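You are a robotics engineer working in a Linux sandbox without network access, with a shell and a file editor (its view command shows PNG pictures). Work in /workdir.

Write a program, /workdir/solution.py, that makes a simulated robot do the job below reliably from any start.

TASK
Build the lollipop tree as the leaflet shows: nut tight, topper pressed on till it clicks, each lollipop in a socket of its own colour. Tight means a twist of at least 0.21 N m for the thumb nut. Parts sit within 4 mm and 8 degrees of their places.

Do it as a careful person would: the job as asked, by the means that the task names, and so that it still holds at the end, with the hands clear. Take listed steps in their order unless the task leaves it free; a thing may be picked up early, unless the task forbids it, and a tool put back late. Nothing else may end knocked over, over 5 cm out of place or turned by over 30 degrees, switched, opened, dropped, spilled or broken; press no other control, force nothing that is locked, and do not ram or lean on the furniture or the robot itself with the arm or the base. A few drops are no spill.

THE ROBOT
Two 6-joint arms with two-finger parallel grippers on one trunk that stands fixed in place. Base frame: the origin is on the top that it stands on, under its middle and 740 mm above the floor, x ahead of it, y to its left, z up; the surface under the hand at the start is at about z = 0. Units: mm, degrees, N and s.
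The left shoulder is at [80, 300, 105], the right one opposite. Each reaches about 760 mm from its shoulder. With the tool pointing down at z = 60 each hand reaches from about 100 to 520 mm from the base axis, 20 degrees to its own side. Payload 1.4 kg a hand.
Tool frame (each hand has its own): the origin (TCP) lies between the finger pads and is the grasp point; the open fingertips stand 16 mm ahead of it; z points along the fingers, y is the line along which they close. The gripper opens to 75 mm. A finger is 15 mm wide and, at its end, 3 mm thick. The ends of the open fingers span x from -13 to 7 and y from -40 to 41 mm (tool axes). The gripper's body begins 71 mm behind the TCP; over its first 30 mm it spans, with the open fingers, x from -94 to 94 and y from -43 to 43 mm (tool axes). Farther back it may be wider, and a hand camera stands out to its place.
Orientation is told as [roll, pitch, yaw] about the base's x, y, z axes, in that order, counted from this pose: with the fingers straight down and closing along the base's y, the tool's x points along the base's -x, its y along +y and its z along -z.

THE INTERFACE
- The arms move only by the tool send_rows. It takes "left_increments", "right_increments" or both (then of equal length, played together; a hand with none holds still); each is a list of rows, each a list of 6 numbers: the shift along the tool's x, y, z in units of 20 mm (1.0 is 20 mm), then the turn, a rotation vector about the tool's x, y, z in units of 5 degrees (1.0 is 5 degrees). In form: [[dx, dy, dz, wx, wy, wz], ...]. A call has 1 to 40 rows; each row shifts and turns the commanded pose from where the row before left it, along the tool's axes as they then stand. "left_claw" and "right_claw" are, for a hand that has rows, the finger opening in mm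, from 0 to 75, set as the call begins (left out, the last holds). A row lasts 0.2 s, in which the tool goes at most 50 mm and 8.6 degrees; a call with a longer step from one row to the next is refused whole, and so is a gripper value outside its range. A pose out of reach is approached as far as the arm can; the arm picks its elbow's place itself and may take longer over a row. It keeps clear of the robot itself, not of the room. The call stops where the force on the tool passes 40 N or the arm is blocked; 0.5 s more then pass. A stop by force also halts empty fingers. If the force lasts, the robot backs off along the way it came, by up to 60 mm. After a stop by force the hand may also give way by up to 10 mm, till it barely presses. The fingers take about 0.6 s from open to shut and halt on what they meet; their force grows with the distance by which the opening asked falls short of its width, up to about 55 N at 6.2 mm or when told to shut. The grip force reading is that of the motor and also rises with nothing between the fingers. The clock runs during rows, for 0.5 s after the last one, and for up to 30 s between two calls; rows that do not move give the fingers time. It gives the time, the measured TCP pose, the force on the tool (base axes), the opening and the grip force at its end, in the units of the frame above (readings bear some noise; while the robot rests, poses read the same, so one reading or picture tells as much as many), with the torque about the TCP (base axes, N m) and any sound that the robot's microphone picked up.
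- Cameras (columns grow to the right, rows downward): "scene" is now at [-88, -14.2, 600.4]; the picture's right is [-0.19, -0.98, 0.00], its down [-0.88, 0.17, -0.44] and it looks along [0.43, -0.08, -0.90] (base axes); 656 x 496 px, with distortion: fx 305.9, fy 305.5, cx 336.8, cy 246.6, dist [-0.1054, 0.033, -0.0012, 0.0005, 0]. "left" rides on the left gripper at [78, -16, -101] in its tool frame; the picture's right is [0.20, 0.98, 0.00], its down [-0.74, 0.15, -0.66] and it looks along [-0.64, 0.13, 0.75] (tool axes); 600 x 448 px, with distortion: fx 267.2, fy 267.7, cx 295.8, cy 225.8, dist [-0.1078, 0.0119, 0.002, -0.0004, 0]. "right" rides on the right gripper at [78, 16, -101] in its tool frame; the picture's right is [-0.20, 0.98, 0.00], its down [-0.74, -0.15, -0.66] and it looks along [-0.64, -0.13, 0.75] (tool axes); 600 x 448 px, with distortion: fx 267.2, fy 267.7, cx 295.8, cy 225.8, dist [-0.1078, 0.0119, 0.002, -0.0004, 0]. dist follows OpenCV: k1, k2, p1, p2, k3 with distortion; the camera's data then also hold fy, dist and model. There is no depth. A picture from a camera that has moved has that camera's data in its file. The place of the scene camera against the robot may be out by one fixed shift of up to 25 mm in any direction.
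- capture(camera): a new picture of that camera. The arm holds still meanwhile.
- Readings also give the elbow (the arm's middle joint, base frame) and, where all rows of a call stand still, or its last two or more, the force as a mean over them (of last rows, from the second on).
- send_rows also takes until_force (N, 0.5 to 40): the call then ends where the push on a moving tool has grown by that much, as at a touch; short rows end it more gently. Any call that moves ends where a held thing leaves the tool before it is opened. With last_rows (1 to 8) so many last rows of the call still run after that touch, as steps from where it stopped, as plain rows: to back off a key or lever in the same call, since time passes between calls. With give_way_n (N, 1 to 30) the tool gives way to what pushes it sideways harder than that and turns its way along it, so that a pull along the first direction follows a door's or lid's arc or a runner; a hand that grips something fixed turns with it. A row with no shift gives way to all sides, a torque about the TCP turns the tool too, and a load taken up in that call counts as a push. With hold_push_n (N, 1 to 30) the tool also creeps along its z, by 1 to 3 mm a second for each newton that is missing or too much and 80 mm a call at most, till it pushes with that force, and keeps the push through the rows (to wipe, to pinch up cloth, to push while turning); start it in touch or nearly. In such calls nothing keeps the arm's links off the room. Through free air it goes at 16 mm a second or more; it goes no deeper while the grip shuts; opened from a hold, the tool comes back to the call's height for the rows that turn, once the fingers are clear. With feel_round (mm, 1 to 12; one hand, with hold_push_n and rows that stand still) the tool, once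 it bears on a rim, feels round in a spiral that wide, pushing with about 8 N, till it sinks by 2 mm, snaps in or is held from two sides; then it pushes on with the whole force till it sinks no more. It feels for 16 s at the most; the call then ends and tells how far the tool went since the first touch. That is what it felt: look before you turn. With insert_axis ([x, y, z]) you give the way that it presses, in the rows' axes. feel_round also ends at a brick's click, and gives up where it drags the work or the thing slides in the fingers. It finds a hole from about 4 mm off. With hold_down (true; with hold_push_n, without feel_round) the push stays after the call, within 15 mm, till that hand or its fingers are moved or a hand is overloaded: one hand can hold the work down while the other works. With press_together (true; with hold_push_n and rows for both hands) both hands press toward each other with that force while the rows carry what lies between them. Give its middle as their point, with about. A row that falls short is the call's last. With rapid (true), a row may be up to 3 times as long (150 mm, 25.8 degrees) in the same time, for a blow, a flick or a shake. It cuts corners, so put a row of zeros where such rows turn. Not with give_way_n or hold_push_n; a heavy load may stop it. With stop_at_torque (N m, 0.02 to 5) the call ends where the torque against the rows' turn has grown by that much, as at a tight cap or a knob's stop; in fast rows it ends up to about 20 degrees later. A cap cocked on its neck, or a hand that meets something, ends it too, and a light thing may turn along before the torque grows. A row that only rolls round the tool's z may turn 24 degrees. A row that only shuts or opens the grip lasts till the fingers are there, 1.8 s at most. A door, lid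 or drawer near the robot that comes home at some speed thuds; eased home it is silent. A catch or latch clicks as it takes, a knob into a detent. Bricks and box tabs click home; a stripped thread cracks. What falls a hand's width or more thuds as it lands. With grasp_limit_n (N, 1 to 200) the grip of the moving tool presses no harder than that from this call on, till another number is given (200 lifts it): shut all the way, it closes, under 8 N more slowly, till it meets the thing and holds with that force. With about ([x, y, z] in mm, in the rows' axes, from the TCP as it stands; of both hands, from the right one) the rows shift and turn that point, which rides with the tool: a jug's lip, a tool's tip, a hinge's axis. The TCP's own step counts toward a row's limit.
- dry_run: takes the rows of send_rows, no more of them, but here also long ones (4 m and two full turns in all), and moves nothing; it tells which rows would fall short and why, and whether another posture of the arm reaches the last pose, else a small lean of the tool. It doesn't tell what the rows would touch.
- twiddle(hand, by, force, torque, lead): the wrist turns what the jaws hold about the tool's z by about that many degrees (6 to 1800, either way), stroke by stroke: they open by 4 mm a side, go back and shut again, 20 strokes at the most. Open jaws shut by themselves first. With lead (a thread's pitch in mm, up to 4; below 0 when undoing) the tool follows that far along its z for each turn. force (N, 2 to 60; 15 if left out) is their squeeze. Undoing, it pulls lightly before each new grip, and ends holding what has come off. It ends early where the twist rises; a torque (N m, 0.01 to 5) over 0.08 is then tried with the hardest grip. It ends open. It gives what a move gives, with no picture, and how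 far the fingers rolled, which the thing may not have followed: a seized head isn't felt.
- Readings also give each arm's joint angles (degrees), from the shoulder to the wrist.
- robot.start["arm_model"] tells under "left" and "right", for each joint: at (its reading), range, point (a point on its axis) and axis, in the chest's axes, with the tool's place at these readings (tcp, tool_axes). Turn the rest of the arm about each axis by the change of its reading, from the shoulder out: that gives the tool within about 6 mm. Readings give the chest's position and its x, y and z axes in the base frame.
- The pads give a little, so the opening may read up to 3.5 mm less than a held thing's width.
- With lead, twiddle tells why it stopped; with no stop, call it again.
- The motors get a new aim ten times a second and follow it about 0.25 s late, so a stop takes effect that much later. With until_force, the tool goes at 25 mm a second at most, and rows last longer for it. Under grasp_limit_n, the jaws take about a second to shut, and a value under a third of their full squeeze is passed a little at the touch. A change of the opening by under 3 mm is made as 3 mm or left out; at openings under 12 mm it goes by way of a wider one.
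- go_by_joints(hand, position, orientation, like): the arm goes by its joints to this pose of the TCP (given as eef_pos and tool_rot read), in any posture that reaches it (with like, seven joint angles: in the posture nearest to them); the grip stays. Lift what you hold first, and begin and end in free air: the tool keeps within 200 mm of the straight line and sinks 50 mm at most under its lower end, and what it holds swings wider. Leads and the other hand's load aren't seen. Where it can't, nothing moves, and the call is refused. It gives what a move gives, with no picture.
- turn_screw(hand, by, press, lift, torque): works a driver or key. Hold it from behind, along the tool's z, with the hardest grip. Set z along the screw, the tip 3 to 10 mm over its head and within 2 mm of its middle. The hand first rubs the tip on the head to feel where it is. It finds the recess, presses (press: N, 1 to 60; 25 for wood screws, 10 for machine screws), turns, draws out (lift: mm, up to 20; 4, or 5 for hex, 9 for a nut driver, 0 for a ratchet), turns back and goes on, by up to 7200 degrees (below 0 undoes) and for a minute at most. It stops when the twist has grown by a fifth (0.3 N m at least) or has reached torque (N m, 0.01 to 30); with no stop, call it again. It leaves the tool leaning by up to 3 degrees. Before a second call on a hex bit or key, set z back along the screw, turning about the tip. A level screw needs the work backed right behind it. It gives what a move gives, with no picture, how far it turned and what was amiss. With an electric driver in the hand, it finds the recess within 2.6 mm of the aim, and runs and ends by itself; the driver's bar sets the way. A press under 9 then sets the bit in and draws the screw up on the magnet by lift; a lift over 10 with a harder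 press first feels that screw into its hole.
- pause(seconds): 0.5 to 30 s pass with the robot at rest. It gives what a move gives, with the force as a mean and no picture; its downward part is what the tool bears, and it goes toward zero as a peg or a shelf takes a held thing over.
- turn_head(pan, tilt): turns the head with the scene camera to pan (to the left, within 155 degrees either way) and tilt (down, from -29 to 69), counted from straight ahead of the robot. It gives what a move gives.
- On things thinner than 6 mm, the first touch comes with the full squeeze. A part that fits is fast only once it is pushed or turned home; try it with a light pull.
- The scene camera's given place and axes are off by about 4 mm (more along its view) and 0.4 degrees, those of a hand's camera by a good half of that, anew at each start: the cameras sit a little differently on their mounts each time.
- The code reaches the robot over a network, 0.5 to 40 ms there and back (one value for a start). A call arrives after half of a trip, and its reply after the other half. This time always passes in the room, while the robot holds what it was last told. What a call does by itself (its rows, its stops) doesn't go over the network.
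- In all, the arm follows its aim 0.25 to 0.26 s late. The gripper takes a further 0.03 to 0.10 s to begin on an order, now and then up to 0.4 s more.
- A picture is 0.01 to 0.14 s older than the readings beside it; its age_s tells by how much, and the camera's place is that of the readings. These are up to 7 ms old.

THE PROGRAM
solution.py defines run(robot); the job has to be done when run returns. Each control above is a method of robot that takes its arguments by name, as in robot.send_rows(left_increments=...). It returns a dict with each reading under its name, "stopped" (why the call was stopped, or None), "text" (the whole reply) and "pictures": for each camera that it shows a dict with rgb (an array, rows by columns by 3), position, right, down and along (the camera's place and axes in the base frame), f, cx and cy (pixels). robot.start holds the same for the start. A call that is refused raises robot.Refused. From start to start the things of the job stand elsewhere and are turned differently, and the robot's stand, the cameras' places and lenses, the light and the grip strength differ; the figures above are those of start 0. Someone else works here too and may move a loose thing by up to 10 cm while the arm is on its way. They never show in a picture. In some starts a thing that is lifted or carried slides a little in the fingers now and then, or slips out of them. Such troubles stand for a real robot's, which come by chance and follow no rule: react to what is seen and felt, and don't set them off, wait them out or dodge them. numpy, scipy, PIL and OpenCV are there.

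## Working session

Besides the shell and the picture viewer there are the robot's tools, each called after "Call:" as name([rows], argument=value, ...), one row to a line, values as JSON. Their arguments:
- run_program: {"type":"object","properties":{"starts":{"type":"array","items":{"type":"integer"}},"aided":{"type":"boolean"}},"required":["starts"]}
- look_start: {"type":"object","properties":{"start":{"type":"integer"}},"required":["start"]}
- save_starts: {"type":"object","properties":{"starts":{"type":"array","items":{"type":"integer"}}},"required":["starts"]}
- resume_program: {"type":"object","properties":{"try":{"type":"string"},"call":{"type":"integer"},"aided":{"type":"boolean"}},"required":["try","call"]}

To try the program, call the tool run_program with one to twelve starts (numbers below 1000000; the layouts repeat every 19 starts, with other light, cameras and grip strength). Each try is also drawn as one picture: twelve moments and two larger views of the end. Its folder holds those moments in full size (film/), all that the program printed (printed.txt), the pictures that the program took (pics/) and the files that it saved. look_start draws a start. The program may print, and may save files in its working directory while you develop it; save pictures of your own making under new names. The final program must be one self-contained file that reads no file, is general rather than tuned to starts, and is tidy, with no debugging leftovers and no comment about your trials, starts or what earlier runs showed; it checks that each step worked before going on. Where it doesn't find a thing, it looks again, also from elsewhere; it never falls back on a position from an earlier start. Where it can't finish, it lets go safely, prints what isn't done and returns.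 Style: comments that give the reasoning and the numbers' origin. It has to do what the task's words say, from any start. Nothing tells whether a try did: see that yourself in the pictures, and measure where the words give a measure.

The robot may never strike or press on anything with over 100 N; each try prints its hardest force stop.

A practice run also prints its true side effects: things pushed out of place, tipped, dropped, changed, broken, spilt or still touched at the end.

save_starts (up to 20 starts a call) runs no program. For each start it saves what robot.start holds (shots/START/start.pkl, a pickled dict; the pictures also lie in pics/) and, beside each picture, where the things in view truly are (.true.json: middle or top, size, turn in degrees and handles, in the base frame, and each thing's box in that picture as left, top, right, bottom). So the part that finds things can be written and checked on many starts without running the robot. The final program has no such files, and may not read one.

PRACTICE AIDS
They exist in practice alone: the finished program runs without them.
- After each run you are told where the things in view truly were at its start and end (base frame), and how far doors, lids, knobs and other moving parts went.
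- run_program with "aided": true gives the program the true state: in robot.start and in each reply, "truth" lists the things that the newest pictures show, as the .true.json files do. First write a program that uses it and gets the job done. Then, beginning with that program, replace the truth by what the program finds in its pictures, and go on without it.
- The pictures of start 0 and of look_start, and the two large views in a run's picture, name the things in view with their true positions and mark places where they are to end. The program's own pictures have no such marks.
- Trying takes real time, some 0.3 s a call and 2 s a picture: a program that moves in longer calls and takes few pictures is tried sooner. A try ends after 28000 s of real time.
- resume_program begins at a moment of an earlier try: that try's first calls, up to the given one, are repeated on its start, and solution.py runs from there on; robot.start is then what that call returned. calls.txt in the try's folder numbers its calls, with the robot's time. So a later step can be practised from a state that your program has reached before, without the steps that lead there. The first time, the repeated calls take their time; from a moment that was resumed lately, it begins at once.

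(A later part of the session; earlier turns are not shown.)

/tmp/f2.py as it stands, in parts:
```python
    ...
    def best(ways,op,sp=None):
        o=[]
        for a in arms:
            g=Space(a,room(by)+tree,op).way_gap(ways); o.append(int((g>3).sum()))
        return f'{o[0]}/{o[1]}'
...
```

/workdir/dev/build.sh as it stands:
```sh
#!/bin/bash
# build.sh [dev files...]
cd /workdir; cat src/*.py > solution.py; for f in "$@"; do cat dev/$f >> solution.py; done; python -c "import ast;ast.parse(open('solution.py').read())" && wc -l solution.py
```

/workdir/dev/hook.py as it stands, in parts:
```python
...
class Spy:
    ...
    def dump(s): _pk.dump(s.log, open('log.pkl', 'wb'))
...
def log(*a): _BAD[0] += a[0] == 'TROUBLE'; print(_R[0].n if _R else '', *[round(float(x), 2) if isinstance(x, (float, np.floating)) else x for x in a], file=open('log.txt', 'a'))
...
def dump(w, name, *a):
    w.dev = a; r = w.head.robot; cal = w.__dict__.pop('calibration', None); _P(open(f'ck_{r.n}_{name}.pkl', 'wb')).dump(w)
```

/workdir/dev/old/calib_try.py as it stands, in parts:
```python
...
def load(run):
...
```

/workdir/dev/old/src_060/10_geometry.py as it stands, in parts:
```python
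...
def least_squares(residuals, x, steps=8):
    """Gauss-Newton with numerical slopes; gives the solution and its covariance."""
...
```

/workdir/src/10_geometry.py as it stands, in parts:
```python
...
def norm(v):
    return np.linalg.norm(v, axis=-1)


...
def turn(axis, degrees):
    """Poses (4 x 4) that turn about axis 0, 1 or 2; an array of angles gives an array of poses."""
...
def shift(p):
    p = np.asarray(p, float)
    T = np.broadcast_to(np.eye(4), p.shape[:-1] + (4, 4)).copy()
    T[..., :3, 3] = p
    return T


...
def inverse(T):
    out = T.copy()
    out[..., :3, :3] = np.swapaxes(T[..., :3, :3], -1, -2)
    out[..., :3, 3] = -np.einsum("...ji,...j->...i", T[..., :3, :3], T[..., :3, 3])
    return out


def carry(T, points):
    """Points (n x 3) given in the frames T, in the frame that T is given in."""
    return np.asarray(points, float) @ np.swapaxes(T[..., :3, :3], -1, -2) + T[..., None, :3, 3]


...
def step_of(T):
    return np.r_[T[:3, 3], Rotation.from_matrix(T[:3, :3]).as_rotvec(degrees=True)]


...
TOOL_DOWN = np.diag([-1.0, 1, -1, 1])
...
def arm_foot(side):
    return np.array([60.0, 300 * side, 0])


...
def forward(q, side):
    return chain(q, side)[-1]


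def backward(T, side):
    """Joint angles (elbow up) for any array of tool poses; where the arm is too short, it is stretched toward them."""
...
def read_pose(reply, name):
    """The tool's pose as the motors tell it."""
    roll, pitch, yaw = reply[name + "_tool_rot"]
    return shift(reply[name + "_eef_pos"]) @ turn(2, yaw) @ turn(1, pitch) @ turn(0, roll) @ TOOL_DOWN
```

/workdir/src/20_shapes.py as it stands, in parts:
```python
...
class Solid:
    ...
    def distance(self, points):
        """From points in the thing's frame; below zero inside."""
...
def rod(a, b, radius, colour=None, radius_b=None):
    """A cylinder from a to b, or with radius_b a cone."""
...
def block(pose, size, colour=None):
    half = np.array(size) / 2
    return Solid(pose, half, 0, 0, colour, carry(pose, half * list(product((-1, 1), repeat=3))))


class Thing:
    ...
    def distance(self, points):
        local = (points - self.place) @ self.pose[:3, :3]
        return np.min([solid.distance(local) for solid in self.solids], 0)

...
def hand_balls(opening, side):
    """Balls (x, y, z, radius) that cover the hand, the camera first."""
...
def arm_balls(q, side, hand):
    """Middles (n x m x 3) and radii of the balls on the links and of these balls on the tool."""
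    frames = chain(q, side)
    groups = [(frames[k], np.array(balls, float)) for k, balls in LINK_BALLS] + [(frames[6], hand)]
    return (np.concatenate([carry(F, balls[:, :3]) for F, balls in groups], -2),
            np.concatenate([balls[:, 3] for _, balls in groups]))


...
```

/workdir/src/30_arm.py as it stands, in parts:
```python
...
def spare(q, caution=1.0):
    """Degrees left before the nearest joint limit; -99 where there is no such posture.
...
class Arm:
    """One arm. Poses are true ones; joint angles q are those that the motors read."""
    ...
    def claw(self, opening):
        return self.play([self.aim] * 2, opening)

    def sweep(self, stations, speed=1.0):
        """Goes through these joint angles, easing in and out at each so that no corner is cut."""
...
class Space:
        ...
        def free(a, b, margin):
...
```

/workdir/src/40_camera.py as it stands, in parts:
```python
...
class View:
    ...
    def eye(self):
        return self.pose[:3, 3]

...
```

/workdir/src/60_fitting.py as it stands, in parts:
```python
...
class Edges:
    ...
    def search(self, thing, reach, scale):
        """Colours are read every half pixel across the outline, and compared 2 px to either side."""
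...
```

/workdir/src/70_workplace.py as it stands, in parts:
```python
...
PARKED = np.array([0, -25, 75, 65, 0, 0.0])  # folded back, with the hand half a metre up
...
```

View /tmp/a.png

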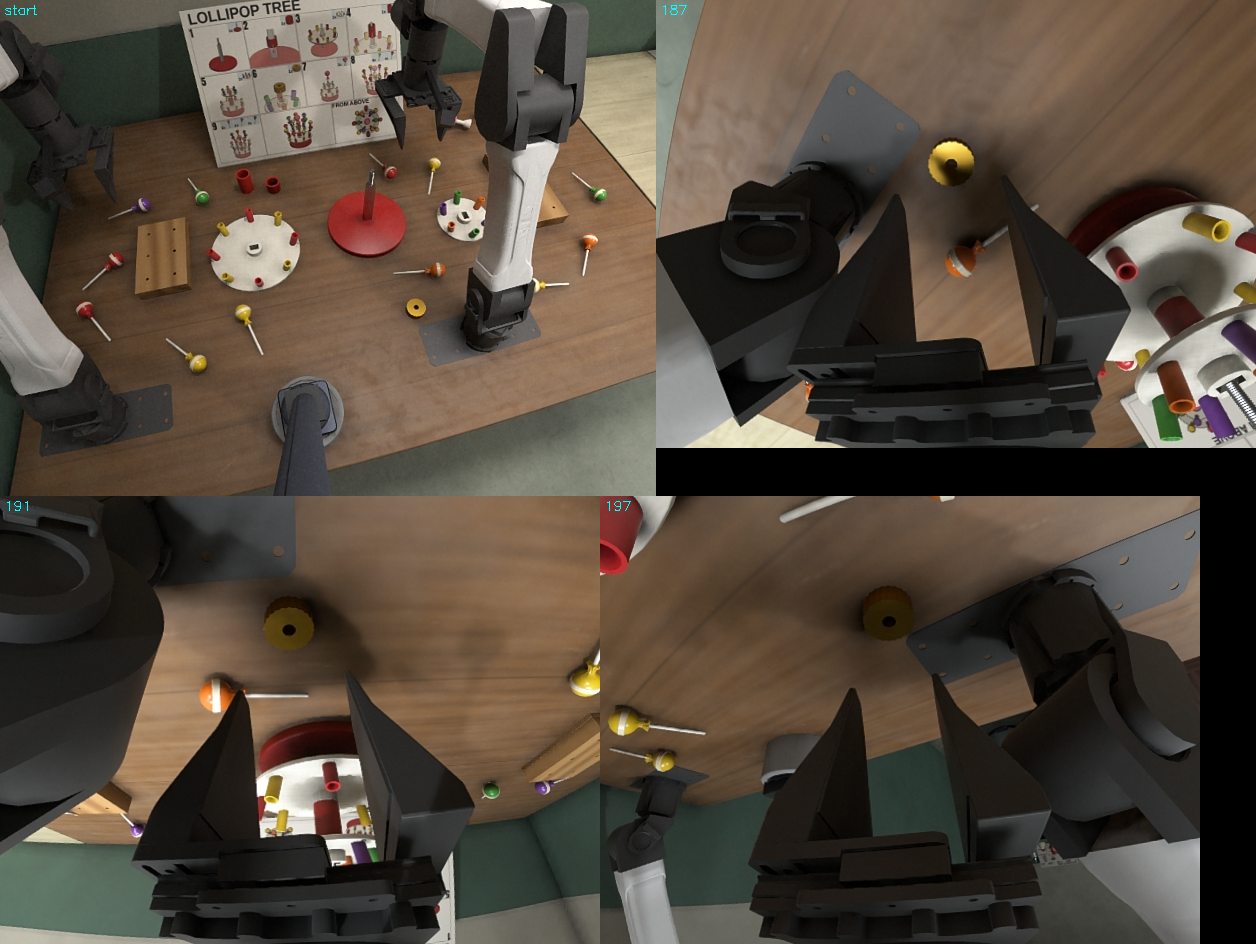

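```bash
cd /workdir; cat > /tmp/b4.py <<'E'
exec(open('/workdir/dev/lib.py').read())
out=pickle.load(open('/tmp/barred.pkl','rb'))
def dist(T,op,side,H):
    hand=hand_balls(op,side); M=carry(T,hand[:,:3]); best=(999,)
    for s in (1,-1):
        b=block(shift(arm_foot(s)),(74,202,2*H)); d=b.distance(M)-hand[:,3]; j=d.argmin()
        if d[j]<best[0]: best=(d[j],hand[j].round(),M[j].round())
    return best
for run,i,h,T,op,t in out:
    if "robot's body" not in t: continue
    side=1 if h=='left' else -1
    print(run,i,h[0],T[:3,3].round(),op,[round(dist(T,op,side,H)[0]) for H in (20,35,50,65,80)],*dist(T,op,side,50)[1:])
# free poses
F=[]
for d in sorted(glob.glob('/workdir/runs/0[3-6]*/log.pkl')):
    try: L=pickle.load(open(d,'rb'))
    except Exception: continue
    if len(L[0])!=3: continue
    for i,(n,kw,r) in enumerate(L):
        if n=='send_rows' and 'out of reach' not in r['text']:
            h='left' if 'left_increments' in kw else 'right'; p=np.array(r[h+'_eef_pos'])
            if p[0]<260 and p[2]<160: F.append((d.split('/')[3],i,h,read_pose(r,h),r[h+'_opening']))
pickle.dump(F,open('/tmp/free.pkl','wb'))
R=sorted([(dist(T,op,1 if h=='left' else -1,50)[0],k) for k,(run,i,h,T,op) in enumerate(F)])
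print(len(F))
for d,k in R[:25]:
    run,i,h,T,op=F[k]; side=1 if h=='left' else -1
    print('free',run,i,h[0],T[:3,3].round(),op,[round(dist(T,op,side,H)[0]) for H in (20,35,50,65,80)],*dist(T,op,side,50)[1:])
E
python /tmp/b4.py; grep -n "nut" runs/050_start20/log.txt | head -20
```

```text
009_start1 4 r [ 125. -212.   73.] 45.8 [40, 26, 13, 6, 3] [-4. 24. 14.  1.] [ 106. -230.   61.]
009_start1 5 r [ 126. -212.   72.] 45.8 [40, 26, 13, 6, 3] [-4. 24. 14.  1.] [ 106. -229.   61.]
009_start1 6 r [ 126. -212.   72.] 45.8 [40, 26, 13, 6, 3] [-4. 24. 14.  1.] [ 106. -229.   61.]
009_start1 7 r [ 126. -212.   72.] 45.8 [40, 26, 13, 6, 3] [-4. 24. 14.  1.] [ 106. -229.   61.]
009_start1 8 r [ 126. -212.   72.] 45.8 [40, 26, 13, 6, 3] [-4. 24. 14.  1.] [ 106. -229.   61.]
030_start2 664 l [101. 170. 150.] 35.0 [109, 94, 80, 66, 52] [  5. -19.  14.   1.] [ 95. 174. 127.]
030_start3 899 r [ 134. -212.   87.] 25.8 [57, 43, 32, 24, 21] [ 5. 14. 14.  1.] [ 120. -204.   73.]
030_start6 526 l [ 33. 418.  96.] 51.5 [56, 41, 27, 14, 10] [  5. -27.  14.   1.] [ 56. 412.  76.]
050_start20 169 r [ 127. -207.   75.] 52.0 [41, 26, 12, 4, 4] [  5. -27.  14.   1.] [ 102. -221.   62.]
050_start20 185 r [ 124. -210.   71.] 38.8 [40, 26, 13, 8, 5] [-4. 21. 14.  1.] [ 108. -225.   60.]
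050_start27 70 r [ 151. -132.   31.] 25.2 [44, 33, 21, 9, 4] [-87.  34. -68.  10.] [  59. -185.   77.]
050_start27 71 r [ 151. -132.   31.] 25.2 [44, 32, 20, 9, 4] [-87.  34. -68.  10.] [  59. -185.   77.]
050_start27 607 l [83. 72. 32.] 24.6 [40, 25, 11, -3, -9] [  76.  -16. -100.   17.] [ 76. 191.  76.]
050_start27 608 l [83. 72. 32.] 24.6 [40, 25, 11, -3, -9] [  76.  -16. -100.   17.] [ 76. 191.  76.]
050_start27 611 l [85. 72. 32.] 34.5 [40, 25, 11, -3, -8] [  76.  -16. -100.   17.] [ 77. 190.  77.]
061_start133 999 r [  85. -484.   51.] 51.1 [39, 25, 10, -2, -4] [-82. -38. -62.  12.] [  15. -402.   71.]
061_start133 1003 r [  84. -485.   50.] 51.1 [38, 24, 10, -1, -2] [-82. -38. -62.  12.] [  14. -404.   69.]
061_start133 1008 r [  88. -484.   32.] 51.1 [40, 27, 13, -1, -6] [-82. -38. -62.  12.] [  24. -407.   74.]
061_start133 1012 r [  85. -484.   50.] 51.1 [39, 25, 10, -2, -3] [-82. -38. -62.  12.] [  15. -403.   71.]
061_start133 1018 r [  88. -486.   30.] 51.1 [39, 26, 11, -2, -5] [-82. -38. -62.  12.] [  23. -408.   72.]
061_start133 1022 r [  84. -485.   48.] 51.1 [38, 23, 9, -1, -2] [-82. -38. -62.  12.] [  13. -404.   69.]
061_start133 1027 r [  88. -486.   32.] 51.1 [40, 27, 12, -1, -5] [-82. -38. -62.  12.] [  24. -408.   73.]
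061_start152 700 l [134. 194.  42.] 38.1 [24, 15, 7, -3, -6] [-17. -23.  -9.   4.] [107. 203.  53.]
061_start152 704 l [135. 196.  44.] 38.1 [26, 17, 8, -3, -5] [-17. -23.  -9.   4.] [108. 204.  55.]
061_start152 708 l [134. 197.  48.] 38.1 [28, 18, 9, -2, -5] [-17. -23.  -9.   4.] [107. 206.  58.]
061_start152 712 l [134. 196.  46.] 38.1 [27, 17, 8, -3, -6] [-17. -23.  -9.   4.] [107. 204.  57.]
061_start152 716 l [135. 196.  44.] 38.1 [26, 17, 8, -3, -5] [-17. -23.  -9.   4.] [108. 204.  55.]
061_start152 1062 r [  86. -483.   51.] 51.1 [40, 25, 10, -3, -5] [-82. -38. -62.  12.] [  16. -401.   71.]
061_start152 1066 r [  83. -485.   50.] 51.1 [39, 25, 11, 0, -2] [-82. -38. -62.  12.] [  13. -403.   70.]
061_start152 1071 r [  87. -484.   32.] 51.1 [40, 27, 13, -1, -7] [-82. -38. -62.  12.] [  23. -406.   74.]
061_start152 1075 r [  83. -484.   49.] 51.1 [39, 24, 10, -1, -2] [-82. -38. -62.  12.] [  13. -403.   70.]
061_start152 1080 r [  88. -484.   32.] 51.1 [40, 27, 13, -2, -7] [-82. -38. -62.  12.] [  24. -406.   74.]
061_start152 1084 r [  83. -484.   49.] 51.1 [39, 24, 10, -1, -1] [-82. -38. -62.  12.] [  13. -402.   69.]
061_start152 1089 r [  87. -484.   32.] 51.1 [40, 27, 13, -1, -7] [-82. -38. -62.  12.] [  23. -406.   74.]
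061_start39 188 r [ 126. -205.   76.] 52.0 [41, 27, 13, 3, 3] [  5. -27.  14.   1.] [ 101. -220.   63.]
061_start39 192 r [ 119. -206.   74.] 52.0 [43, 31, 23, 20, 18] [  5. -27.  14.   1.] [ 120. -233.   58.]
061_start39 198 r [ 125. -213.   71.] 38.8 [39, 26, 14, 8, 5] [-4. 21. 14.  1.] [ 109. -229.   59.]
061_start39 204 l [ 120. -213.   75.] 58.1 [37, 22, 7, -3, -5] [  5. -30.  14.   1.] [  96. -197.   58.]
061_start39 228 r [ 126. -211.   84.] 38.8 [50, 35, 21, 10, 3] [ 5. 21. 14.  1.] [ 107. -222.   70.]
061_start39 229 r [ 126. -211.   84.] 38.8 [50, 35, 21, 9, 3] [ 5. 21. 14.  1.] [ 107. -222.   70.]
061_start39 234 l [ 117. -211.   80.] 39.1 [45, 30, 15, 0, -5] [  5. -21.  14.   1.] [  96. -214.   66.]
061_start39 257 r [  62. -147.  105.] 38.8 [83, 72, 62, 54, 49] [  5. -21.  14.   1.] [  80. -148.   87.]
061_start39 259 r [  59. -167.  116.] 38.8 [81, 67, 54, 42, 33] [  5. -21.  14.   1.] [  75. -169.   97.]
061_start39 264 r [ 123. -211.   76.] 38.8 [42, 27, 14, 4, -2] [-4. 21. 14.  1.] [ 106. -223.   62.]
061_start39 270 l [ 120. -212.   70.] 52.0 [34, 19, 5, -2, -2] [  5. -27.  14.   1.] [  99. -195.   55.]
061_start39 287 r [ 183. -295.   96.] 52.0 [98, 90, 84, 80, 77] [  5. -27.  14.   1.] [ 178. -320.   78.]
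061_start39 292 r [ 193. -239.  120.] 52.0 [110, 100, 91, 83, 75] [ 4. 28.  8.  2.] [ 172. -224.  105.]
061_start39 299 r [ 124. -211.   71.] 38.8 [39, 26, 13, 8, 5] [-4. 21. 14.  1.] [ 108. -227.   59.]
061_start39 323 r [ 120. -207.   71.] 52.0 [42, 30, 23, 21, 19] [  5. -27.  14.   1.] [ 121. -234.   56.]
061_start39 329 l [ 120. -213.   70.] 52.0 [34, 19, 5, -3, -3] [  5. -27.  14.   1.] [  99. -197.   55.]
061_start39 335 r [ 126. -210.   84.] 38.8 [49, 35, 21, 10, 3] [ 5. 21. 14.  1.] [ 108. -220.   69.]
061_start39 350 l [ 113. -214.   74.] 39.1 [37, 22, 7, -3, -7] [  5. -21.  14.   1.] [  97. -228.   59.]
061_start39 372 r [ 121. -211.   78.] 38.8 [42, 28, 14, 3, -4] [-4. 21. 14.  1.] [ 104. -223.   63.]
061_start39 377 l [ 119. -210.   79.] 39.1 [44, 29, 14, -1, -4] [  5. -21.  14.   1.] [  97. -212.   65.]
061_start51 1250 l [107. 495.  48.] 51.0 [42, 27, 13, -2, -7] [-82.  38. -62.  12.] [ 48. 406.  74.]
061_start51 1255 l [108. 496.  50.] 45.1 [43, 29, 14, 0, -7] [-82.  35. -62.  12.] [ 50. 408.  75.]
061_start51 1259 l [110. 495.  50.] 45.1 [43, 28, 14, -1, -9] [-82.  35. -62.  12.] [ 53. 406.  75.]
061_start51 1263 l [111. 494.  49.] 45.1 [43, 28, 13, -2, -9] [-82.  35. -62.  12.] [ 53. 405.  74.]
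061_start51 1267 l [108. 497.  49.] 45.1 [43, 28, 13, 0, -6] [-82.  35. -62.  12.] [ 50. 409.  74.]
061_start51 1271 l [111. 496.  48.] 45.1 [42, 27, 12, -1, -7] [-82.  35. -62.  12.] [ 53. 408.  73.]
5304
free 050_start20 204 r [ 119. -207.   19.] 29.6 [13, 10, 8, 6, 5] [ -2.  23. -33.   8.] [ 107. -187.   52.]
free 050_start20 779 r [ 115. -415.   24.] 24.5 [10, 10, 10, 10, 10] [  5. -14.  14.   1.] [  97. -412.   15.]
free 050_start27 606 l [83. 72. 32.] 24.6 [40, 25, 11, -3, -9] [  76.  -16. -100.   17.] [ 76. 191.  76.]
free 050_start27 609 l [83. 72. 32.] 24.6 [40, 25, 11, -3, -9] [  76.  -16. -100.   17.] [ 76. 191.  76.]
free 050_start27 605 l [83. 71. 32.] 24.6 [40, 25, 11, -3, -7] [  76.  -16. -100.   17.] [ 76. 189.  76.]
free 050_start27 610 l [85. 72. 32.] 34.5 [40, 25, 11, -3, -8] [  76.  -16. -100.   17.] [ 77. 190.  77.]
free 061_start133 1017 r [  88. -486.   30.] 51.1 [39, 26, 11, -2, -5] [-82. -38. -62.  12.] [  23. -408.   72.]
free 059_start114 91 l [ 191. -283.   37.] 1.6 [29, 18, 11, 11, 11] [-87. -34. -68.  10.] [ 118. -195.   53.]
free 031_start15 958 r [ 197. -341.   29.] 51.2 [20, 13, 12, 12, 12] [-82. -38. -62.  12.] [ 117. -414.   42.]
free 059_start95 91 l [ 191. -279.   38.] 1.7 [29, 18, 12, 12, 12] [-87. -34. -68.  10.] [ 117. -191.   53.]
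free 050_start34 948 r [ 198. -341.   32.] 50.9 [22, 14, 12, 12, 12] [-82. -37. -62.  12.] [ 118. -414.   44.]
free 031_start15 960 r [ 198. -339.   28.] 51.2 [20, 13, 12, 12, 12] [-82. -38. -62.  12.] [ 118. -413.   41.]
free 031_start15 959 r [ 199. -340.   28.] 51.2 [21, 13, 13, 13, 13] [-82. -38. -62.  12.] [ 119. -413.   42.]
free 061_start133 1007 r [  88. -484.   32.] 51.1 [40, 27, 13, -1, -6] [-82. -38. -62.  12.] [  24. -407.   74.]
free 031_start15 961 r [ 198. -340.   28.] 51.2 [20, 14, 13, 13, 13] [-82. -38. -62.  12.] [ 118. -414.   41.]
free 050_start20 776 r [ 116. -414.   32.] 45.2 [14, 13, 13, 13, 13] [  5. -24.  14.   1.] [  89. -415.   25.]
free 061_start133 1016 r [  87. -486.   32.] 51.1 [41, 27, 13, -1, -5] [-82. -38. -62.  12.] [  23. -408.   74.]
free 061_start133 1026 r [  88. -486.   33.] 51.1 [41, 27, 13, -1, -5] [-82. -38. -62.  12.] [  23. -408.   74.]
free 031_start6 1273 l [147. 234.  21.] 36.8 [24, 19, 13, 11, 10] [-34. -26. -33.   8.] [118. 203.  54.]
free 031_start6 1275 l [147. 234.  20.] 36.8 [24, 19, 13, 11, 10] [-34. -26. -33.   8.] [118. 203.  54.]
free 031_start6 1272 l [147. 234.  21.] 36.8 [24, 19, 13, 11, 11] [-34. -26. -33.   8.] [118. 203.  54.]
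free 050_start20 778 r [ 115. -415.   24.] 45.2 [13, 13, 13, 13, 13] [  5. -24.  14.   1.] [  87. -416.   18.]
free 031_start15 957 r [ 198. -342.   36.] 51.2 [26, 17, 13, 13, 13] [-82. -38. -62.  12.] [ 118. -416.   49.]
free 031_start6 1274 l [147. 234.  21.] 36.8 [24, 19, 13, 11, 11] [-34. -26. -33.   8.] [118. 203.  54.]
free 061_start152 1088 r [  88. -484.   33.] 51.1 [41, 28, 13, -1, -7] [-82. -38. -62.  12.] [  23. -406.   75.]
41:168 seen nut 0.7 [ 0.9 -0.2 -0. ]
46:184 seen nut 0.67 [-1.   0.4  0.1]
51:200 seen nut 0.85 [0.1 0.3 0.1]
54:215 seen nut 0.96 [ 0.2  0.  -0.1]
56:222 bring nut right 20.0 0.0 167.83
61:237 sits nut 62 0.71 [ 1.1  0.2 -3.2 -0.3 -0.2  0.2]
62:237 ck_237_nut.pkl clock 533 real 1207
```

```bash
cd /workdir; cat src/70_workplace.py; cat > dev/probe.py <<'E'
def experiment(robot, w):
    arms = [Arm(robot, n) for n in ("left", "right")]
    arms[0].partner, arms[1].partner = arms[::-1]
    for arm in arms:
        arm.sweep([arm.q - [0, 25, 0, 0, 0, 0], np.r_[arm.q[0], PARKED[1:]]])
    rng = np.random.default_rng(1); out = []
    for op in (28, 52):
        arm = arms[1]; arm.claw(op); arm.claw(op); hand = hand_balls(op, -1); n = 0
        while n < 200:
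            p = arm_foot(-1) + rng.uniform([-20, -230, 12], [190, 230, 40])
            T = shift(p) @ turn(2, rng.uniform(0, 360)) @ turn(1, rng.uniform(-55, 45)) @ turn(0, rng.normal() * 8) @ TOOL_DOWN
            way = shift(np.linspace(90, 0, 24)[:, None] * Z) @ T
            q = backward(way, -1)
            if spare(q, 0.5).min() < 1: continue
            M = carry(way, hand[:, :3])
            if (M[-1, :, 2] - hand[:, 3]).min() < -2: continue
            d = np.minimum(block(shift(arm_foot(-1)), (74, 202, 100)).distance(M), rod(arm_foot(-1), arm_foot(-1) + 150 * Z, 58).distance(M)) - hand[:, 3]
            d = d.min(1)
            if d[0] < 22 or d.min() > 20: continue
            q0 = backward(arm.aim, -1); hi = backward(shift(60 * Z) @ way[0], -1)
            aims = np.concatenate([forward(q0 + (hi - q0) * np.linspace(0, 1, 15)[1:, None], -1), way])
            steps = inverse(np.concatenate([arm.aim[None], aims[:-1]])) @ aims
            try:
                r = robot.dry_run(right_increments=[(step_of(s) / [20, 20, 20, 5, 5, 5]).tolist() for s in steps])
            except robot.Refused as e:
                out.append((op, aims, 'REFUSED ' + str(e))); n += 1; continue
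            out.append((op, aims, r['text'])); n += 1
    _pk.dump(out, open('probe.pkl', 'wb'))
    for o in out[:4]: print(o[2][:400])
E
dev/build.sh hook.py probe.py
```

```text
# ----------------------------------------------------------------------------------------------
# The workplace
# ----------------------------------------------------------------------------------------------

TABLE_HALF = np.array([417, 620])
PARKED = np.array([0, -25, 75, 65, 0, 0.0])  # folded back, with the hand half a metre up


def kit():
    """The loose parts that the leaflet lists."""
    colours = ("red", "yellow") * 4 + ("green", "purple", "orange") * 2
    return [tier("large tier"), tier("small tier"), sleeve("short sleeve"), sleeve("long sleeve"), nut(), topper(),
            *map(lollipop, colours)]


def slab(height):
    return Thing("slab", [block(np.eye(4), (4000, 4000, 2 * height))], np.eye(4))


class Workplace:
    """What is known of the table and of all that is on it."""

    def __init__(self, robot):
        self.arms = [Arm(robot, name) for name in ("left", "right")]
        self.arms[0].partner, self.arms[1].partner = self.arms[::-1]
        self.head = Head(robot, self.arms)
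        self.room, self.things = [], []  # what can't move; what lies loose
        self.tree = []  # the base and the parts that are on it

    def known(self, without=()):
        return [thing for thing in self.room + self.things + self.tree if thing not in without]

    def loose_parts(self):
        return [thing for thing in self.things if thing.kind not in ("leaflet", "rack")]

    def hands(self):
        """The arms and their loads, as things that hide others."""
        return [arm.as_seen() for arm in self.arms] + [arm.held for arm in self.arms if arm.load]

    def space(self, arm, more=()):
        """An arm's room as things stand, with its load and the other arm."""
        return Space(arm, [*self.known(), *more, arm.partner.as_thing()], load=arm.load)

    def travel(self, arm, q):
        """Takes an arm to a posture, over the height of any lying thing that may have been moved."""
        if spare(q, 0.1) < -2:
            raise Trouble("a place is out of the arm's reach")
        arm.way_back = None
        ends = arm.balls(np.array([arm.q, q]), Space(arm, [], load=arm.load).hand)
        lowest = (ends[0][..., 2] - ends[1]).min()
        self.space(arm, [slab(min(35, lowest - 2))] if lowest > 5 else []).go(q)

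    def park(self, but=None):
        """Folds the arms back. One that shuts the other in goes first."""
        for arm in self.arms:
            if arm is not but and np.abs(arm.q - PARKED).max() > 5:
                try:
                    self.travel(arm, PARKED)
                except NoWay:
                    self.travel(arm.partner, PARKED)
                    self.travel(arm, PARKED)

    def on_table(self, points, margin=0):
        """Whether points lie on the table, and not under or behind the leaflet."""
        inside = (np.abs(carry(inverse(self.table), points)[..., :2]) < TABLE_HALF - margin).all(-1)
        for thing in self.things:
            if thing.kind == "leaflet":
                local = carry(inverse(thing.pose), points)
                inside &= (local[..., 0] < -8 - margin) | (np.abs(local[..., 1]) > thing.solids[0].half[1] + margin)
        return inside

    def find_furniture(self, views, margin):
        """The table with the walls at its far and left edges, the base and the leaflet."""
        self.things, self.tree = [], [find_large(base(), views, [], norm(GRID - 300 * X) < 400)]
        if not self.tree[0]:
            raise Trouble("the base isn't in sight")
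        # The base stands near the table's middle; that tells this table from its neighbour.
        _, self.table = best_place(from_above(views, ["wood"], 0)[0], TABLE_HALF, yaws=range(-4, 5), rim=40,
                                   allowed=norm(GRID - self.tree[0].place) < 50)
        walls = [block(shift((TABLE_HALF[0] + 500 - margin, 0, 0)), (1000, 4000, 4000)),
                 block(shift((0, TABLE_HALF[1] + 500 - margin, 0)), (4000, 1000, 4000)),
                 block(shift((0, -TABLE_HALF[1] - 650 + margin, 0)), (4000, 1000, 700))]  # the next table's things
        self.room = trunk([arm.foot for arm in self.arms], 12) + [Thing("wall", [wall], self.table) for wall in walls]
        behind = GRID[..., 0] > self.tree[0].place[0] + 80  # beyond the base's rim
        found = find_large(leaflet(), views, self.room, self.on_table(GRID) & behind)
        if not found:
            raise Trouble("the leaflet isn't in sight")
        self.things.append(found)

    def missing(self):
        """The parts of the kit whose place isn't known."""
        parts = kit()
        for thing in self.things + self.tree + [arm.load for arm in self.arms if arm.load]:
            parts = [part for part in parts if part is not next((p for p in parts if p.name == thing.name), None)]
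        return parts

    def find_parts(self, views, allowed=True):
        """Adds those of the missing things that these views show."""
        allowed = allowed & self.on_table(GRID)
        racks = [thing for thing in map(rack, (192, 144)) if all(thing.name != other.name for other in self.things)]
        for thing in [part for part in self.missing() if "tier" in part.kind]:
            found = find_large(thing, views, self.known(), allowed)
            self.things += [turn_by_hole(found, nearest_views(views, found.place, 4))] if found else []
        # Either rack may pass for the other, so the better match goes first.
        for thing in sorted(racks, key=lambda thing: -spot_large(thing, views, self.known(), allowed)[0]):
            found = find_large(thing, views, self.known(), allowed)
            self.things += [found] if found else []
        small = [part for part in self.missing() if "tier" not in part.kind]
        for _, thing in find_small(small, views, self.known(), allowed) if small else []:
            if any(part.name == thing.name for part in self.missing()):
                self.things.append(thing)

    def overview(self, arm, most, more):
        """Hand camera views of an arm's side of the table, from postures that differ in every joint."""
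        views, cells = [snap(arm)], GRID[::10, ::10] + 10 * Z
        cells = cells[self.on_table(cells) & (cells[..., 0] > 0)]
        q = RNG.uniform([-110, -30, 40, 30, -45, -110], [110, 60, 130, 82, 45, 110], (12000, 6))
        cameras = arm.tool(q) @ views[0].mount
        good = np.flatnonzero((spare(q) > 5) & (cameras[:, 2, 2] < -0.65) & (cameras[:, 2, 3] < 400))
        good = good[self.space(arm, more).gap(q[good]) > 15][:700]
        q, cameras = q[good], cameras[good]
        local = carry(inverse(cameras), cells)
        # A cell counts where it is in the picture, near enough and seen from more than 36 degrees up.
        shown = (sample(views[0].free, views[0].lens.pixels(local), False) * np.clip((650 - norm(local)) / 250, 0, 1)
                 * (norm(local) < 1.7 * cameras[:, 2, 3:]))
        own_side, count, chosen = 1 / (1 + np.exp(-arm.side * cells[:, 1] / 80)), np.zeros(len(cells)), []
        while len(chosen) < min(most, len(q)):
            gain = shown @ (own_side * (0.6**count + 0.02)) + 1e-6
            if chosen:
                gain *= np.minimum(1, norm((q[:, None] - q[chosen]) / [75, 45, 45, 38, 45, 105]).min(1))
            chosen.append(gain.argmax())
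            count += shown[chosen[-1]]
        while chosen:
            k = chosen.pop(np.argmin(norm(q[chosen] - arm.q)))
            try:
                self.space(arm, more).go(q[k])
                views.append(snap(arm))
            except Trouble:
                continue
        self.space(arm, more).go(PARKED)
        return views

    def viewpoints(self, arm, points, distances, elevations, more=()):
        """Postures in which an arm's camera has all these points in its picture, with the camera's place at each."""
        n, view = 50000, arm.last_view
        up = np.radians(RNG.uniform(*elevations, n))[:, None]
        ahead = heading(RNG.uniform(0, 360, n)) * np.cos(up) - Z * np.sin(up)
        eyes = np.mean(points, 0) - ahead * RNG.uniform(*distances, (n, 1))
        cameras = frame(eyes, ahead + RNG.normal(size=(n, 3)) * 0.3, RNG.normal(size=(n, 3)))
        q = arm.joints(cameras @ inverse(view.mount))
        free = cv2.erode(unhidden(view.lens, view.mount, arm.opening, 3), np.ones((41, 41)), borderValue=0)
        good = (spare(q) > 4) & sample(free, view.lens.pixels(carry(inverse(cameras), points)), False).all(1)
        q, eyes = q[good][:500], eyes[good][:500]
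        clear = self.space(arm, [slab(35), *more]).gap(q) > 14
        return q[clear], eyes[clear]

    def look_at(self, point, n, distances=(150, 220), elevations=(35, 85), arms=None):
        """Up to n close views of a point from each arm that can get them, from different sides."""
        views, tried = [], []
        for arm in arms or self.arms:
            self.park(but=arm)
            q, eyes = self.viewpoints(arm, [point], distances, elevations)
            for _ in range(min(n, len(q))):
                apart = np.min([angle(eyes - point, eye - point) for eye in tried] + [np.full(len(q), 50)], 0)
                best = (apart - norm((q - arm.q) * LEVERS) / 60).argmax()
                tried.append(eyes[best])
                try:
                    self.travel(arm, q[best])
                    views.append(snap(arm))
                except Trouble:
                    continue
        return views

    def survey(self):
        """Looks over the table, calibrates the arms and cameras by what they see, and finds all things."""
        self.head.mount = np.zeros(6)
        for arm in self.arms:
            arm.forget()
        views = [self.head.look(pan) for pan in (40, -40, 0)]
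        # The head's camera may be out by 25 mm. Till the things are known, the arms keep above a
        # lollipop that stands in its rack, and wide of the post and the leaflet.
        self.find_furniture(views, 25)
        unknown = [slab(100), Thing("post", [rod(0 * Z, 160 * Z, 50)], self.tree[0].pose),
                   Thing("leaflet", [block(turn(1, 22) @ shift((80, 0, 160)), (210, 490, 330))], self.things[0].pose)]
        for arm in self.arms:
            views += self.overview(arm, 12, unknown)
        calibration = Calibration(self.arms, self.head, views)
        calibration.by_spots()
        for reaches in ((8, 5, 3, 2), (3, 1.5)):
            self.find_furniture(views, 5)
            self.find_parts(views)
            miss = calibration.by_things(self.tree + self.loose_parts(), reaches)
        if miss > 1:  # px; a true outline is found to a third of that
            raise Trouble("the cameras' pictures don't agree with one another")

    def gone(self, thing, views):
        """Whether these views have a clear sight of a thing's place, and it isn't there."""
        views = [view for view in nearest_views(views, middle_of(thing), 4) if view.scale(thing.place) > 0.45]
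        fit = refit(thing, views, self.known([thing]), (4, 2))
        return fit.count.sum() >= 25 and max(belief(thing, fit), fit.quality * ("tier" not in thing.kind)) < 0.2

    def update(self, views):
        """Takes things that have gone off the map, and enters those that the views show."""
        if views:
            gone = [thing for thing in self.things if thing.kind != "leaflet" and self.gone(thing, views)]
            self.things = [thing for thing in self.things if thing not in gone]
            self.find_parts(views, np.any([view.sees(GRID) for view in views], 0))
            # No search goes after a rack, so the arms keep clear of its old place till they know a new one.
            self.things += [t for t in gone if t.kind == "rack" and all(t.name != other.name for other in self.things)]

    def search(self, near=None):
        """Looks for the missing things: round a point, then on the tree, then over the whole table."""
        if near is not None:
            views = []
            for arm in sorted(self.arms, key=lambda arm: norm(arm.foot - near)):
                views += self.look_at(near, 3, (240, 330), (50, 85), [arm]) if len(views) < 3 else []
            self.update(views)
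        if self.missing() and len(self.tree) > 2:  # it may have fallen onto a tier
            self.update(self.look_at(self.tree[0].place + 90 * Z, 3, (220, 290), (30, 70)))
        if self.missing():
            self.park()
            views = [self.head.look(pan) for pan in (40, -40, 0)]
            for arm in self.arms:
                views += self.overview(arm, 7, [slab(100)])
            self.update(views)
2922 solution.py
```

Call:
run_program(starts=[1])

```text
start 1: the program ran to its end; ended at 22 s after 406 calls; force stops 0; side effects: none; picture: runs/062_start1/film.png
truly, at the start (base frame, mm): short sleeve middle [444.0, -15.0, 11.0], turned 132.0 degrees; long sleeve middle [458.0, 39.0, 23.0], turned 174.0 degrees; large tier middle [302.0, 40.0, 15.0], turned -90.0 degrees; small tier middle [279.0, -363.0, 15.0], turned -2.0 degrees; red lollipop middle [222.0, 326.0, 9.0], turned 124.0 degrees; yellow lollipop middle [107.0, -451.0, 9.0], turned 173.0 degrees; red lollipop middle [450.0, -247.0, 9.0], turned -73.0 degrees; yellow lollipop middle [150.0, 66.0, 9.0], turned 105.0 degrees; red lollipop middle [451.0, -640.0, 9.0], turned -72.0 degrees; yellow lollipop middle [394.0, -340.0, 9.0], turned 62.0 degrees; red lollipop middle [319.0, 321.0, 9.0], turned 34.0 degrees; yellow lollipop middle [135.0, 175.0, 9.0], turned -46.0 degrees; green lollipop middle [296.0, -662.0, 9.0], turned -81.0 degrees; purple lollipop middle [453.0, 279.0, 9.0], turned 6.0 degrees; orange lollipop middle [144.0, -558.0, 9.0], turned 52.0 degrees; green lollipop middle [475.0, 141.0, 9.0], turned -67.0 degrees
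truly, at the end (base frame, mm): short sleeve middle [444.0, -15.0, 11.0], turned 132.0 degrees; long sleeve middle [458.0, 39.0, 23.0], turned 174.0 degrees; large tier middle [302.0, 40.0, 15.0], turned -90.0 degrees; small tier middle [279.0, -363.0, 15.0], turned -2.0 degrees; red lollipop middle [222.0, 326.0, 9.0], turned 124.0 degrees; red lollipop middle [450.0, -247.0, 9.0], turned -73.0 degrees; yellow lollipop middle [150.0, 66.0, 9.0], turned 105.0 degrees; red lollipop middle [451.0, -640.0, 9.0], turned -72.0 degrees; yellow lollipop middle [394.0, -340.0, 9.0], turned 62.0 degrees; red lollipop middle [319.0, 321.0, 9.0], turned 34.0 degrees; yellow lollipop middle [135.0, 175.0, 9.0], turned -46.0 degrees; green lollipop middle [296.0, -662.0, 9.0], turned -81.0 degrees; purple lollipop middle [453.0, 279.0, 9.0], turned 6.0 degrees; orange lollipop middle [144.0, -558.0, 9.0], turned 52.0 degrees; green lollipop middle [475.0, 141.0, 9.0], turned -67.0 degrees; purple lollipop middle [523.0, -528.0, 9.0], turned 89.0 degrees
right hand would fall short: row 14 (row 14: joint 4 at its end (1 is at the shoulder); short by 17.0 mm and 14.0 degrees; another posture of the arm reaches the last pose)
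every row is in reach
right hand would fall short: row 11, 12, 13, 14, 15 (row 11: joint 4 at its end (1 is at the shoulder); short by 3.0 mm and 2.0 degrees; another posture of the arm reaches the last pose)
right hand would fall short: row 35, 36, 37, 38 (row 35: the arm would meet the robot's body; short by 5.0 mm and 0.0 degrees; no clear posture reaches the last pose from here; it does with the tool turned by [-14.0, -3.0, -3.0] degrees about the base axes)
```

```bash
cd /workdir; cat > /tmp/b5.py <<'E'
exec(open('/workdir/dev/lib.py').read())
import re
out=pickle.load(open('/workdir/runs/062_start1/probe.pkl','rb'))
D=[]
for op,aims,t in out:
    m=re.search(r"row (\d+): the arm would meet the robot's body; short by ([\d.]+)",t)
    if m and int(m[1])>15:
        k=int(m[1])-1; T=shift(min(float(m[2]),8)*Z)@aims[k]; D.append((op,T,aims[14:k-1],True,float(m[2])))
    elif 'every row' in t: D.append((op,aims[-1],aims[14:],False,0))
pickle.dump(D,open('/tmp/D.pkl','wb'))
print(len(D),sum(d[3] for d in D))
rows=[]
for op,T,way,b,sh in D:
    hand=hand_balls(op,-1); M=carry(T,hand[:,:3])
    d1=block(shift(arm_foot(-1)),(74,202,100)).distance(M)-hand[:,3]; d2=rod(arm_foot(-1),arm_foot(-1)+140*Z,58).distance(M)-hand[:,3]
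    q=backward(T,-1); MM,R=arm_balls(q,-1,hand); own=(norm(MM[11:,None]-MM[None,:3])-R[11:,None]-R[None,:3])
    rows.append((b,d1.min(),d2.min(),own[0].min(),own.min(),hand[d1.argmin()].round(),hand[d2.argmin()].round(),(inverse(turn(2,q[0]))@shift(M[d2.argmin()]-arm_foot(-1)))[:3,3].round(),op,sh))
B=[r for r in rows if r[0]]; B.sort(key=lambda r:-min(r[1],r[2]))
print(np.percentile([min(r[1],r[2]) for r in B],[0,10,25,50,75,90,100]))
for r in B[:45]: print('%.0f %.0f cam %.0f own %.0f'%r[1:5],*r[5:])
F=[r for r in rows if not r[0]]; F.sort(key=lambda r:min(r[1],r[2])); print('free',len(F))
for r in F[:20]: print('%.0f %.0f cam %.0f own %.0f'%r[1:5],*r[5:])
E
python /tmp/b5.py
```

```text
162 83
[-11.46  -1.83   4.47   8.22  12.77  17.24  45.03]
48 45 cam 25 own 25 [  5. -27.  14.   1.] [  76.   16. -100.   17.] [ 20.   7. 202.] 52 7.0
72 35 cam 34 own 34 [  5. -27.  14.   1.] [  76.   16. -100.   17.] [ 14.   7. 192.] 52 6.0
80 34 cam 29 own 29 [ 5. 15. 14.  1.] [ -2.  22. -33.   8.] [ 97.  25. 145.] 28 5.0
77 33 cam 33 own 33 [  5. -27.  14.   1.] [  76.   16. -100.   17.] [ 16. -11. 190.] 52 6.0
45 33 cam 33 own 33 [ 5. 27. 14.  1.] [  76.   16. -100.   17.] [ 17. -16. 190.] 52 5.0
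46 22 cam 52 own 52 [ 5. 27. 14.  1.] [  76.   16. -100.   17.] [ 50.  10. 179.] 52 5.0
33 18 cam 127 own 127 [  76.   16. -100.   17.] [  76.   16. -100.   17.] [ 92. -15. 100.] 52 5.0
105 17 cam 58 own 58 [ 5. 27. 14.  1.] [  76.   16. -100.   17.] [ 49.  16. 174.] 52 4.0
54 17 cam 117 own 117 [  76.   16. -100.   17.] [  76.   16. -100.   17.] [ 92.  11. 121.] 28 5.0
17 25 cam 181 own 113 [-26.  32. -20.   6.] [-82.  38. -62.  12.] [94. 13. 91.] 52 5.0
17 48 cam 204 own 123 [-82. -38. -62.  12.] [-82. -38. -62.  12.] [118.  11.  74.] 52 6.0
17 51 cam 217 own 125 [-82. -38. -62.  12.] [-82. -38. -62.  12.] [121.  -1.  72.] 52 6.0
69 16 cam 106 own 106 [  76.   16. -100.   17.] [  76.   16. -100.   17.] [ 89.  19. 124.] 52 5.0
58 15 cam 227 own 112 [-82. -38. -62.  12.] [-82. -38. -62.  12.] [ 84.  -8. 110.] 52 5.0
104 14 cam 63 own 63 [ 5. 15. 14.  1.] [  76.   16. -100.   17.] [ 52. -22. 171.] 28 6.0
14 42 cam 208 own 122 [-82.  38. -62.  12.] [-87.  34. -83.  10.] [110.  -2.  91.] 52 5.0
14 21 cam 158 own 115 [  1. -32. -20.   6.] [ -6. -29. -82.  14.] [ 91. -19. 119.] 52 5.0
14 45 cam 165 own 120 [-34.  34. -33.   8.] [-31.  38. -62.  12.] [115.  -7.  89.] 52 6.0
13 35 cam 167 own 119 [ -2. -22. -33.   8.] [ -6. -29. -82.  14.] [107.  10. 112.] 28 4.0
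71 13 cam 112 own 112 [  76.   16. -100.   17.] [  76.   16. -100.   17.] [ 87. -14. 123.] 52 6.0
49 13 cam 140 own 113 [  2. -30.  -9.   4.] [ -6. -38. -62.  12.] [ 83.  -5. 123.] 52 4.0
12 29 cam 199 own 116 [-82.  38. -62.  12.] [-87.  34. -83.  10.] [97.  4. 91.] 52 4.0
12 20 cam 208 own 112 [-82. -26. -62.  12.] [-87. -34. -83.  10.] [88.  4. 90.] 28 6.0
12 39 cam 219 own 114 [ -4. -36. -48.  10.] [ -6. -29. -82.  14.] [102. -43.  90.] 52 6.0
75 11 cam 89 own 89 [  76.   16. -100.   17.] [  76.   16. -100.   17.] [ 86.   4. 128.] 52 6.0
11 21 cam 97 own 97 [  5. -27.  14.   1.] [ -6. -38. -62.  12.] [ 91.  -5. 137.] 52 3.0
11 34 cam 199 own 117 [-82. -38. -62.  12.] [-87. -34. -83.  10.] [100.  19.  86.] 52 3.0
58 11 cam 98 own 98 [  1.  32. -20.   6.] [  76.   16. -100.   17.] [ 83.  22. 126.] 52 4.0
11 18 cam 234 own 111 [-56. -36. -48.  10.] [-82. -38. -62.  12.] [ 82. -31.  84.] 52 6.0
10 42 cam 170 own 143 [  76.   16. -100.   17.] [  76.   16. -100.   17.] [109.  41.  73.] 28 5.0
10 28 cam 188 own 114 [-82. -38. -62.  12.] [-82. -38. -62.  12.] [91. 36. 71.] 52 6.0
10 48 cam 181 own 149 [  76.   16. -100.   17.] [  76.   16. -100.   17.] [122.  21.  71.] 28 4.0
10 21 cam 176 own 109 [  76.   16. -100.   17.] [ -6. -29. -82.  14.] [ 83. -41. 121.] 28 5.0
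9 10 cam 61 own 61 [  5. -15.  14.   1.] [  76.   16. -100.   17.] [ 21.  60. 167.] 28 6.0
71 9 cam 101 own 101 [  76.   16. -100.   17.] [  76.   16. -100.   17.] [ 84.  10. 138.] 52 4.0
62 9 cam 108 own 108 [  76.   16. -100.   17.] [  76.   16. -100.   17.] [ 84.  -3. 129.] 28 3.0
9 38 cam 170 own 145 [  76.   16. -100.   17.] [  76.   16. -100.   17.] [112.  17.  73.] 28 4.0
9 44 cam 166 own 120 [-56.  36. -48.  10.] [-82.  38. -62.  12.] [114.  -2.  66.] 52 5.0
9 34 cam 175 own 127 [  76.   16. -100.   17.] [  76.   16. -100.   17.] [106.  23.  75.] 52 5.0
9 15 cam 146 own 113 [ -2. -22. -33.   8.] [ -6. -29. -82.  14.] [ 87.  -8. 106.] 28 4.0
62 8 cam 69 own 69 [  5. -27.  14.   1.] [  76.   16. -100.   17.] [ 57.  17. 165.] 52 5.0
8 43 cam 182 own 139 [  76.   16. -100.   17.] [  76.   16. -100.   17.] [115. -27.  69.] 28 6.0
76 8 cam 99 own 99 [  76.   16. -100.   17.] [  76.   16. -100.   17.] [ 82.  12. 137.] 52 4.0
78 8 cam 99 own 99 [  76.   16. -100.   17.] [  76.   16. -100.   17.] [ 83.   4. 139.] 28 5.0
7 41 cam 174 own 148 [  76.   16. -100.   17.] [  76.   16. -100.   17.] [115.  12.  71.] 28 5.0
free 79
-2 40 cam 218 own 126 [-82. -38. -62.  12.] [ -44.    0. -170.   31.] [128.  -2. 145.] 52 0
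-2 15 cam 210 own 105 [  76.   16. -100.   17.] [ -44.    0. -140.   31.] [102.  20. 143.] 52 0
-2 37 cam 212 own 121 [-56. -36. -48.  10.] [-82. -38. -62.  12.] [107.  -0.  55.] 52 0
-0 49 cam 197 own 140 [  76.   16. -100.   17.] [  76.   16. -100.   17.] [121. -27.  41.] 52 0
1 37 cam 225 own 126 [-87. -34. -83.  10.] [-87. -34. -83.  10.] [103.  18.  38.] 52 0
48 1 cam 102 own 102 [ -4.  36. -48.  10.] [  76.   16. -100.   17.] [ 41. -64. 118.] 52 0
35 1 cam 119 own 119 [  76.   16. -100.   17.] [  76.   16. -100.   17.] [ 49. -59.  98.] 28 0
2 43 cam 191 own 122 [  76.   16. -100.   17.] [ -44.    0. -140.   31.] [128.  14. 164.] 52 0
3 42 cam 181 own 118 [-56. -26. -62.  12.] [-67. -29. -82.  14.] [113.  13.  71.] 28 0
3 49 cam 190 own 125 [  76.   16. -100.   17.] [ -6. -29. -82.  14.] [116. -36.  95.] 28 0
4 49 cam 125 own 123 [-31.  38. -62.  12.] [-31.  38. -62.  12.] [107. -52.  58.] 52 0
4 54 cam 216 own 134 [-87. -34. -83.  10.] [-87. -34. -83.  10.] [118.  31.  33.] 28 0
5 54 cam 185 own 131 [-87.  34. -83.  10.] [-87.  34. -83.  10.] [120. -19.  37.] 52 0
5 30 cam 206 own 115 [-56.  24. -48.  10.] [-87.  34. -83.  10.] [95. 26. 84.] 28 0
5 36 cam 168 own 120 [-56.  26. -62.  12.] [-87.  34. -83.  10.] [104.  -1.  45.] 28 0
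6 24 cam 158 own 145 [  76.   16. -100.   17.] [  76.   16. -100.   17.] [99. -1. 71.] 52 0
6 25 cam 182 own 140 [  76.   16. -100.   17.] [  76.   16. -100.   17.] [98. 17. 45.] 52 0
6 38 cam 200 own 120 [-87.  34. -68.  10.] [-87.  34. -83.  10.] [106.   3.  68.] 28 0
7 37 cam 194 own 119 [ -4. -24. -48.  10.] [ -6. -29. -82.  14.] [106. -24.  92.] 28 0
7 53 cam 148 own 128 [-56.  38. -62.  12.] [-82.  38. -62.  12.] [118. -34.  16.] 52 0
```

```bash
cd /workdir; cat > /tmp/b6.py <<'E'
exec(open('/workdir/dev/lib.py').read())
from scipy.optimize import least_squares
D=pickle.load(open('/tmp/D.pkl','rb'))
B=[(op,T,-1) for op,T,way,b,sh in D if b]
seen=set()
for run,i,h,T,op,t in pickle.load(open('/tmp/barred.pkl','rb')):
    k=tuple((T[:3,3]/6).round())+(h,)
    if "robot's body" in t and k not in seen: seen.add(k); B.append((op,T,1 if h=='left' else -1))
F=[(op,w,-1) for op,T,way,b,sh in D for w in way[::-1][:6:2]]
def balls(S):
    Ms=[];Rs=[];own=[]
    for op,T,side in S:
        hand=hand_balls(op,side); M=carry(T,hand[:,:3]); M[:,1]=np.abs(M[:,1]); Ms.append(M-arm_foot(1)); Rs.append(hand[:,3])
        MM,R=arm_balls(backward(T,side),side,hand); o=(norm(MM[11:,None]-MM[None,:3])-R[11:,None]-R[None,:3]); own.append(min(o.min()+15,o[0].min()-26))
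    return np.array(Ms),np.array(Rs),np.array(own)
b,f=balls(B),balls(F)
def gap(x,S):
    M,R,own=S
    d1=(block(np.eye(4),2*x[:3]).distance(M)-R).min(1)-x[3]
    d2=(rod(0*Z,x[5]*Z,x[4]).distance(M)-R).min(1)-x[6]
    return np.min([d1,d2,own],0),d1,d2
def res(x): return np.r_[gap(x,b)[0],np.minimum(0,gap(x,f)[0]),(x-x0)*0.1]
x0=np.array([37,101,55,6,58,140,10.])
x=least_squares(res,x0,loss='soft_l1',f_scale=3).x; print(x)
for y in x,np.array([37,101,56,6,58,145,10.]),np.array([37,101,56,12,58,145,12.]),np.array([43,107,64,0,70,158,0.]),np.array([37,101,52,10,60,148,10.]):
    g,d1,d2=gap(y,b); print(y,'barred',np.percentile(g,[0,10,25,50,75,90,100]),(g>1.5).mean(),'box',np.percentile(g[d1==g],[0,10,50,90,100]),'rod',np.percentile(g[d2==g],[0,10,50,90,100]),'free',np.percentile(gap(y,f)[0],[0,2,10]))
E
python /tmp/b6.py
```

```text
[ 42.26 112.04  69.63 -10.27 -23.87  94.34  89.59]
[ 42.26 112.04  69.63 -10.27 -23.87  94.34  89.59] barred [-11.4   -4.04  -1.12   2.08   6.47   8.41  12.72] 0.5221238938053098 box [-6.2  -3.37  0.93  6.39  8.49] rod [-11.4   -7.18   4.04   9.5   12.72] free [-9.21 -5.01 -0.47]
[ 37. 101.  56.   6.  58. 145.  10.] barred [-24.36 -12.6   -5.88  -1.35   2.29   6.38  10.77] 0.26548672566371684 box [-7.93 -6.46 -1.2   4.05  9.4 ] rod [-24.36 -16.63  -4.63   6.64  10.77] free [-21.46 -15.42  -7.24]
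[ 37. 101.  56.  12.  58. 145.  12.] barred [-26.36 -14.6  -11.39  -6.99  -2.23   3.36   8.78] 0.13274336283185842 box [-13.93 -12.46  -7.21  -1.96   3.4 ] rod [-26.36 -18.77  -6.63   4.75   8.77] free [-23.46 -17.42 -11.49]
[ 43. 107.  64.   0.  70. 158.   0.] barred [-27.36 -16.59  -8.61  -4.82  -0.71   3.69   8.78] 0.18584070796460178 box [-10.25  -8.67  -4.78   2.12   5.42] rod [-27.36 -20.36  -6.72   3.74   7.77] free [-23.54 -18.89 -10.14]
[ 37. 101.  52.  10.  60. 148.  10.] barred [-27.36 -15.56  -7.35  -2.84   0.77   5.26   8.78] 0.23008849557522124 box [-10.16  -6.73  -1.87   2.48   8.78] rod [-27.36 -19.98  -6.72   3.74   7.77] free [-23.54 -18.18 -10.41]
```

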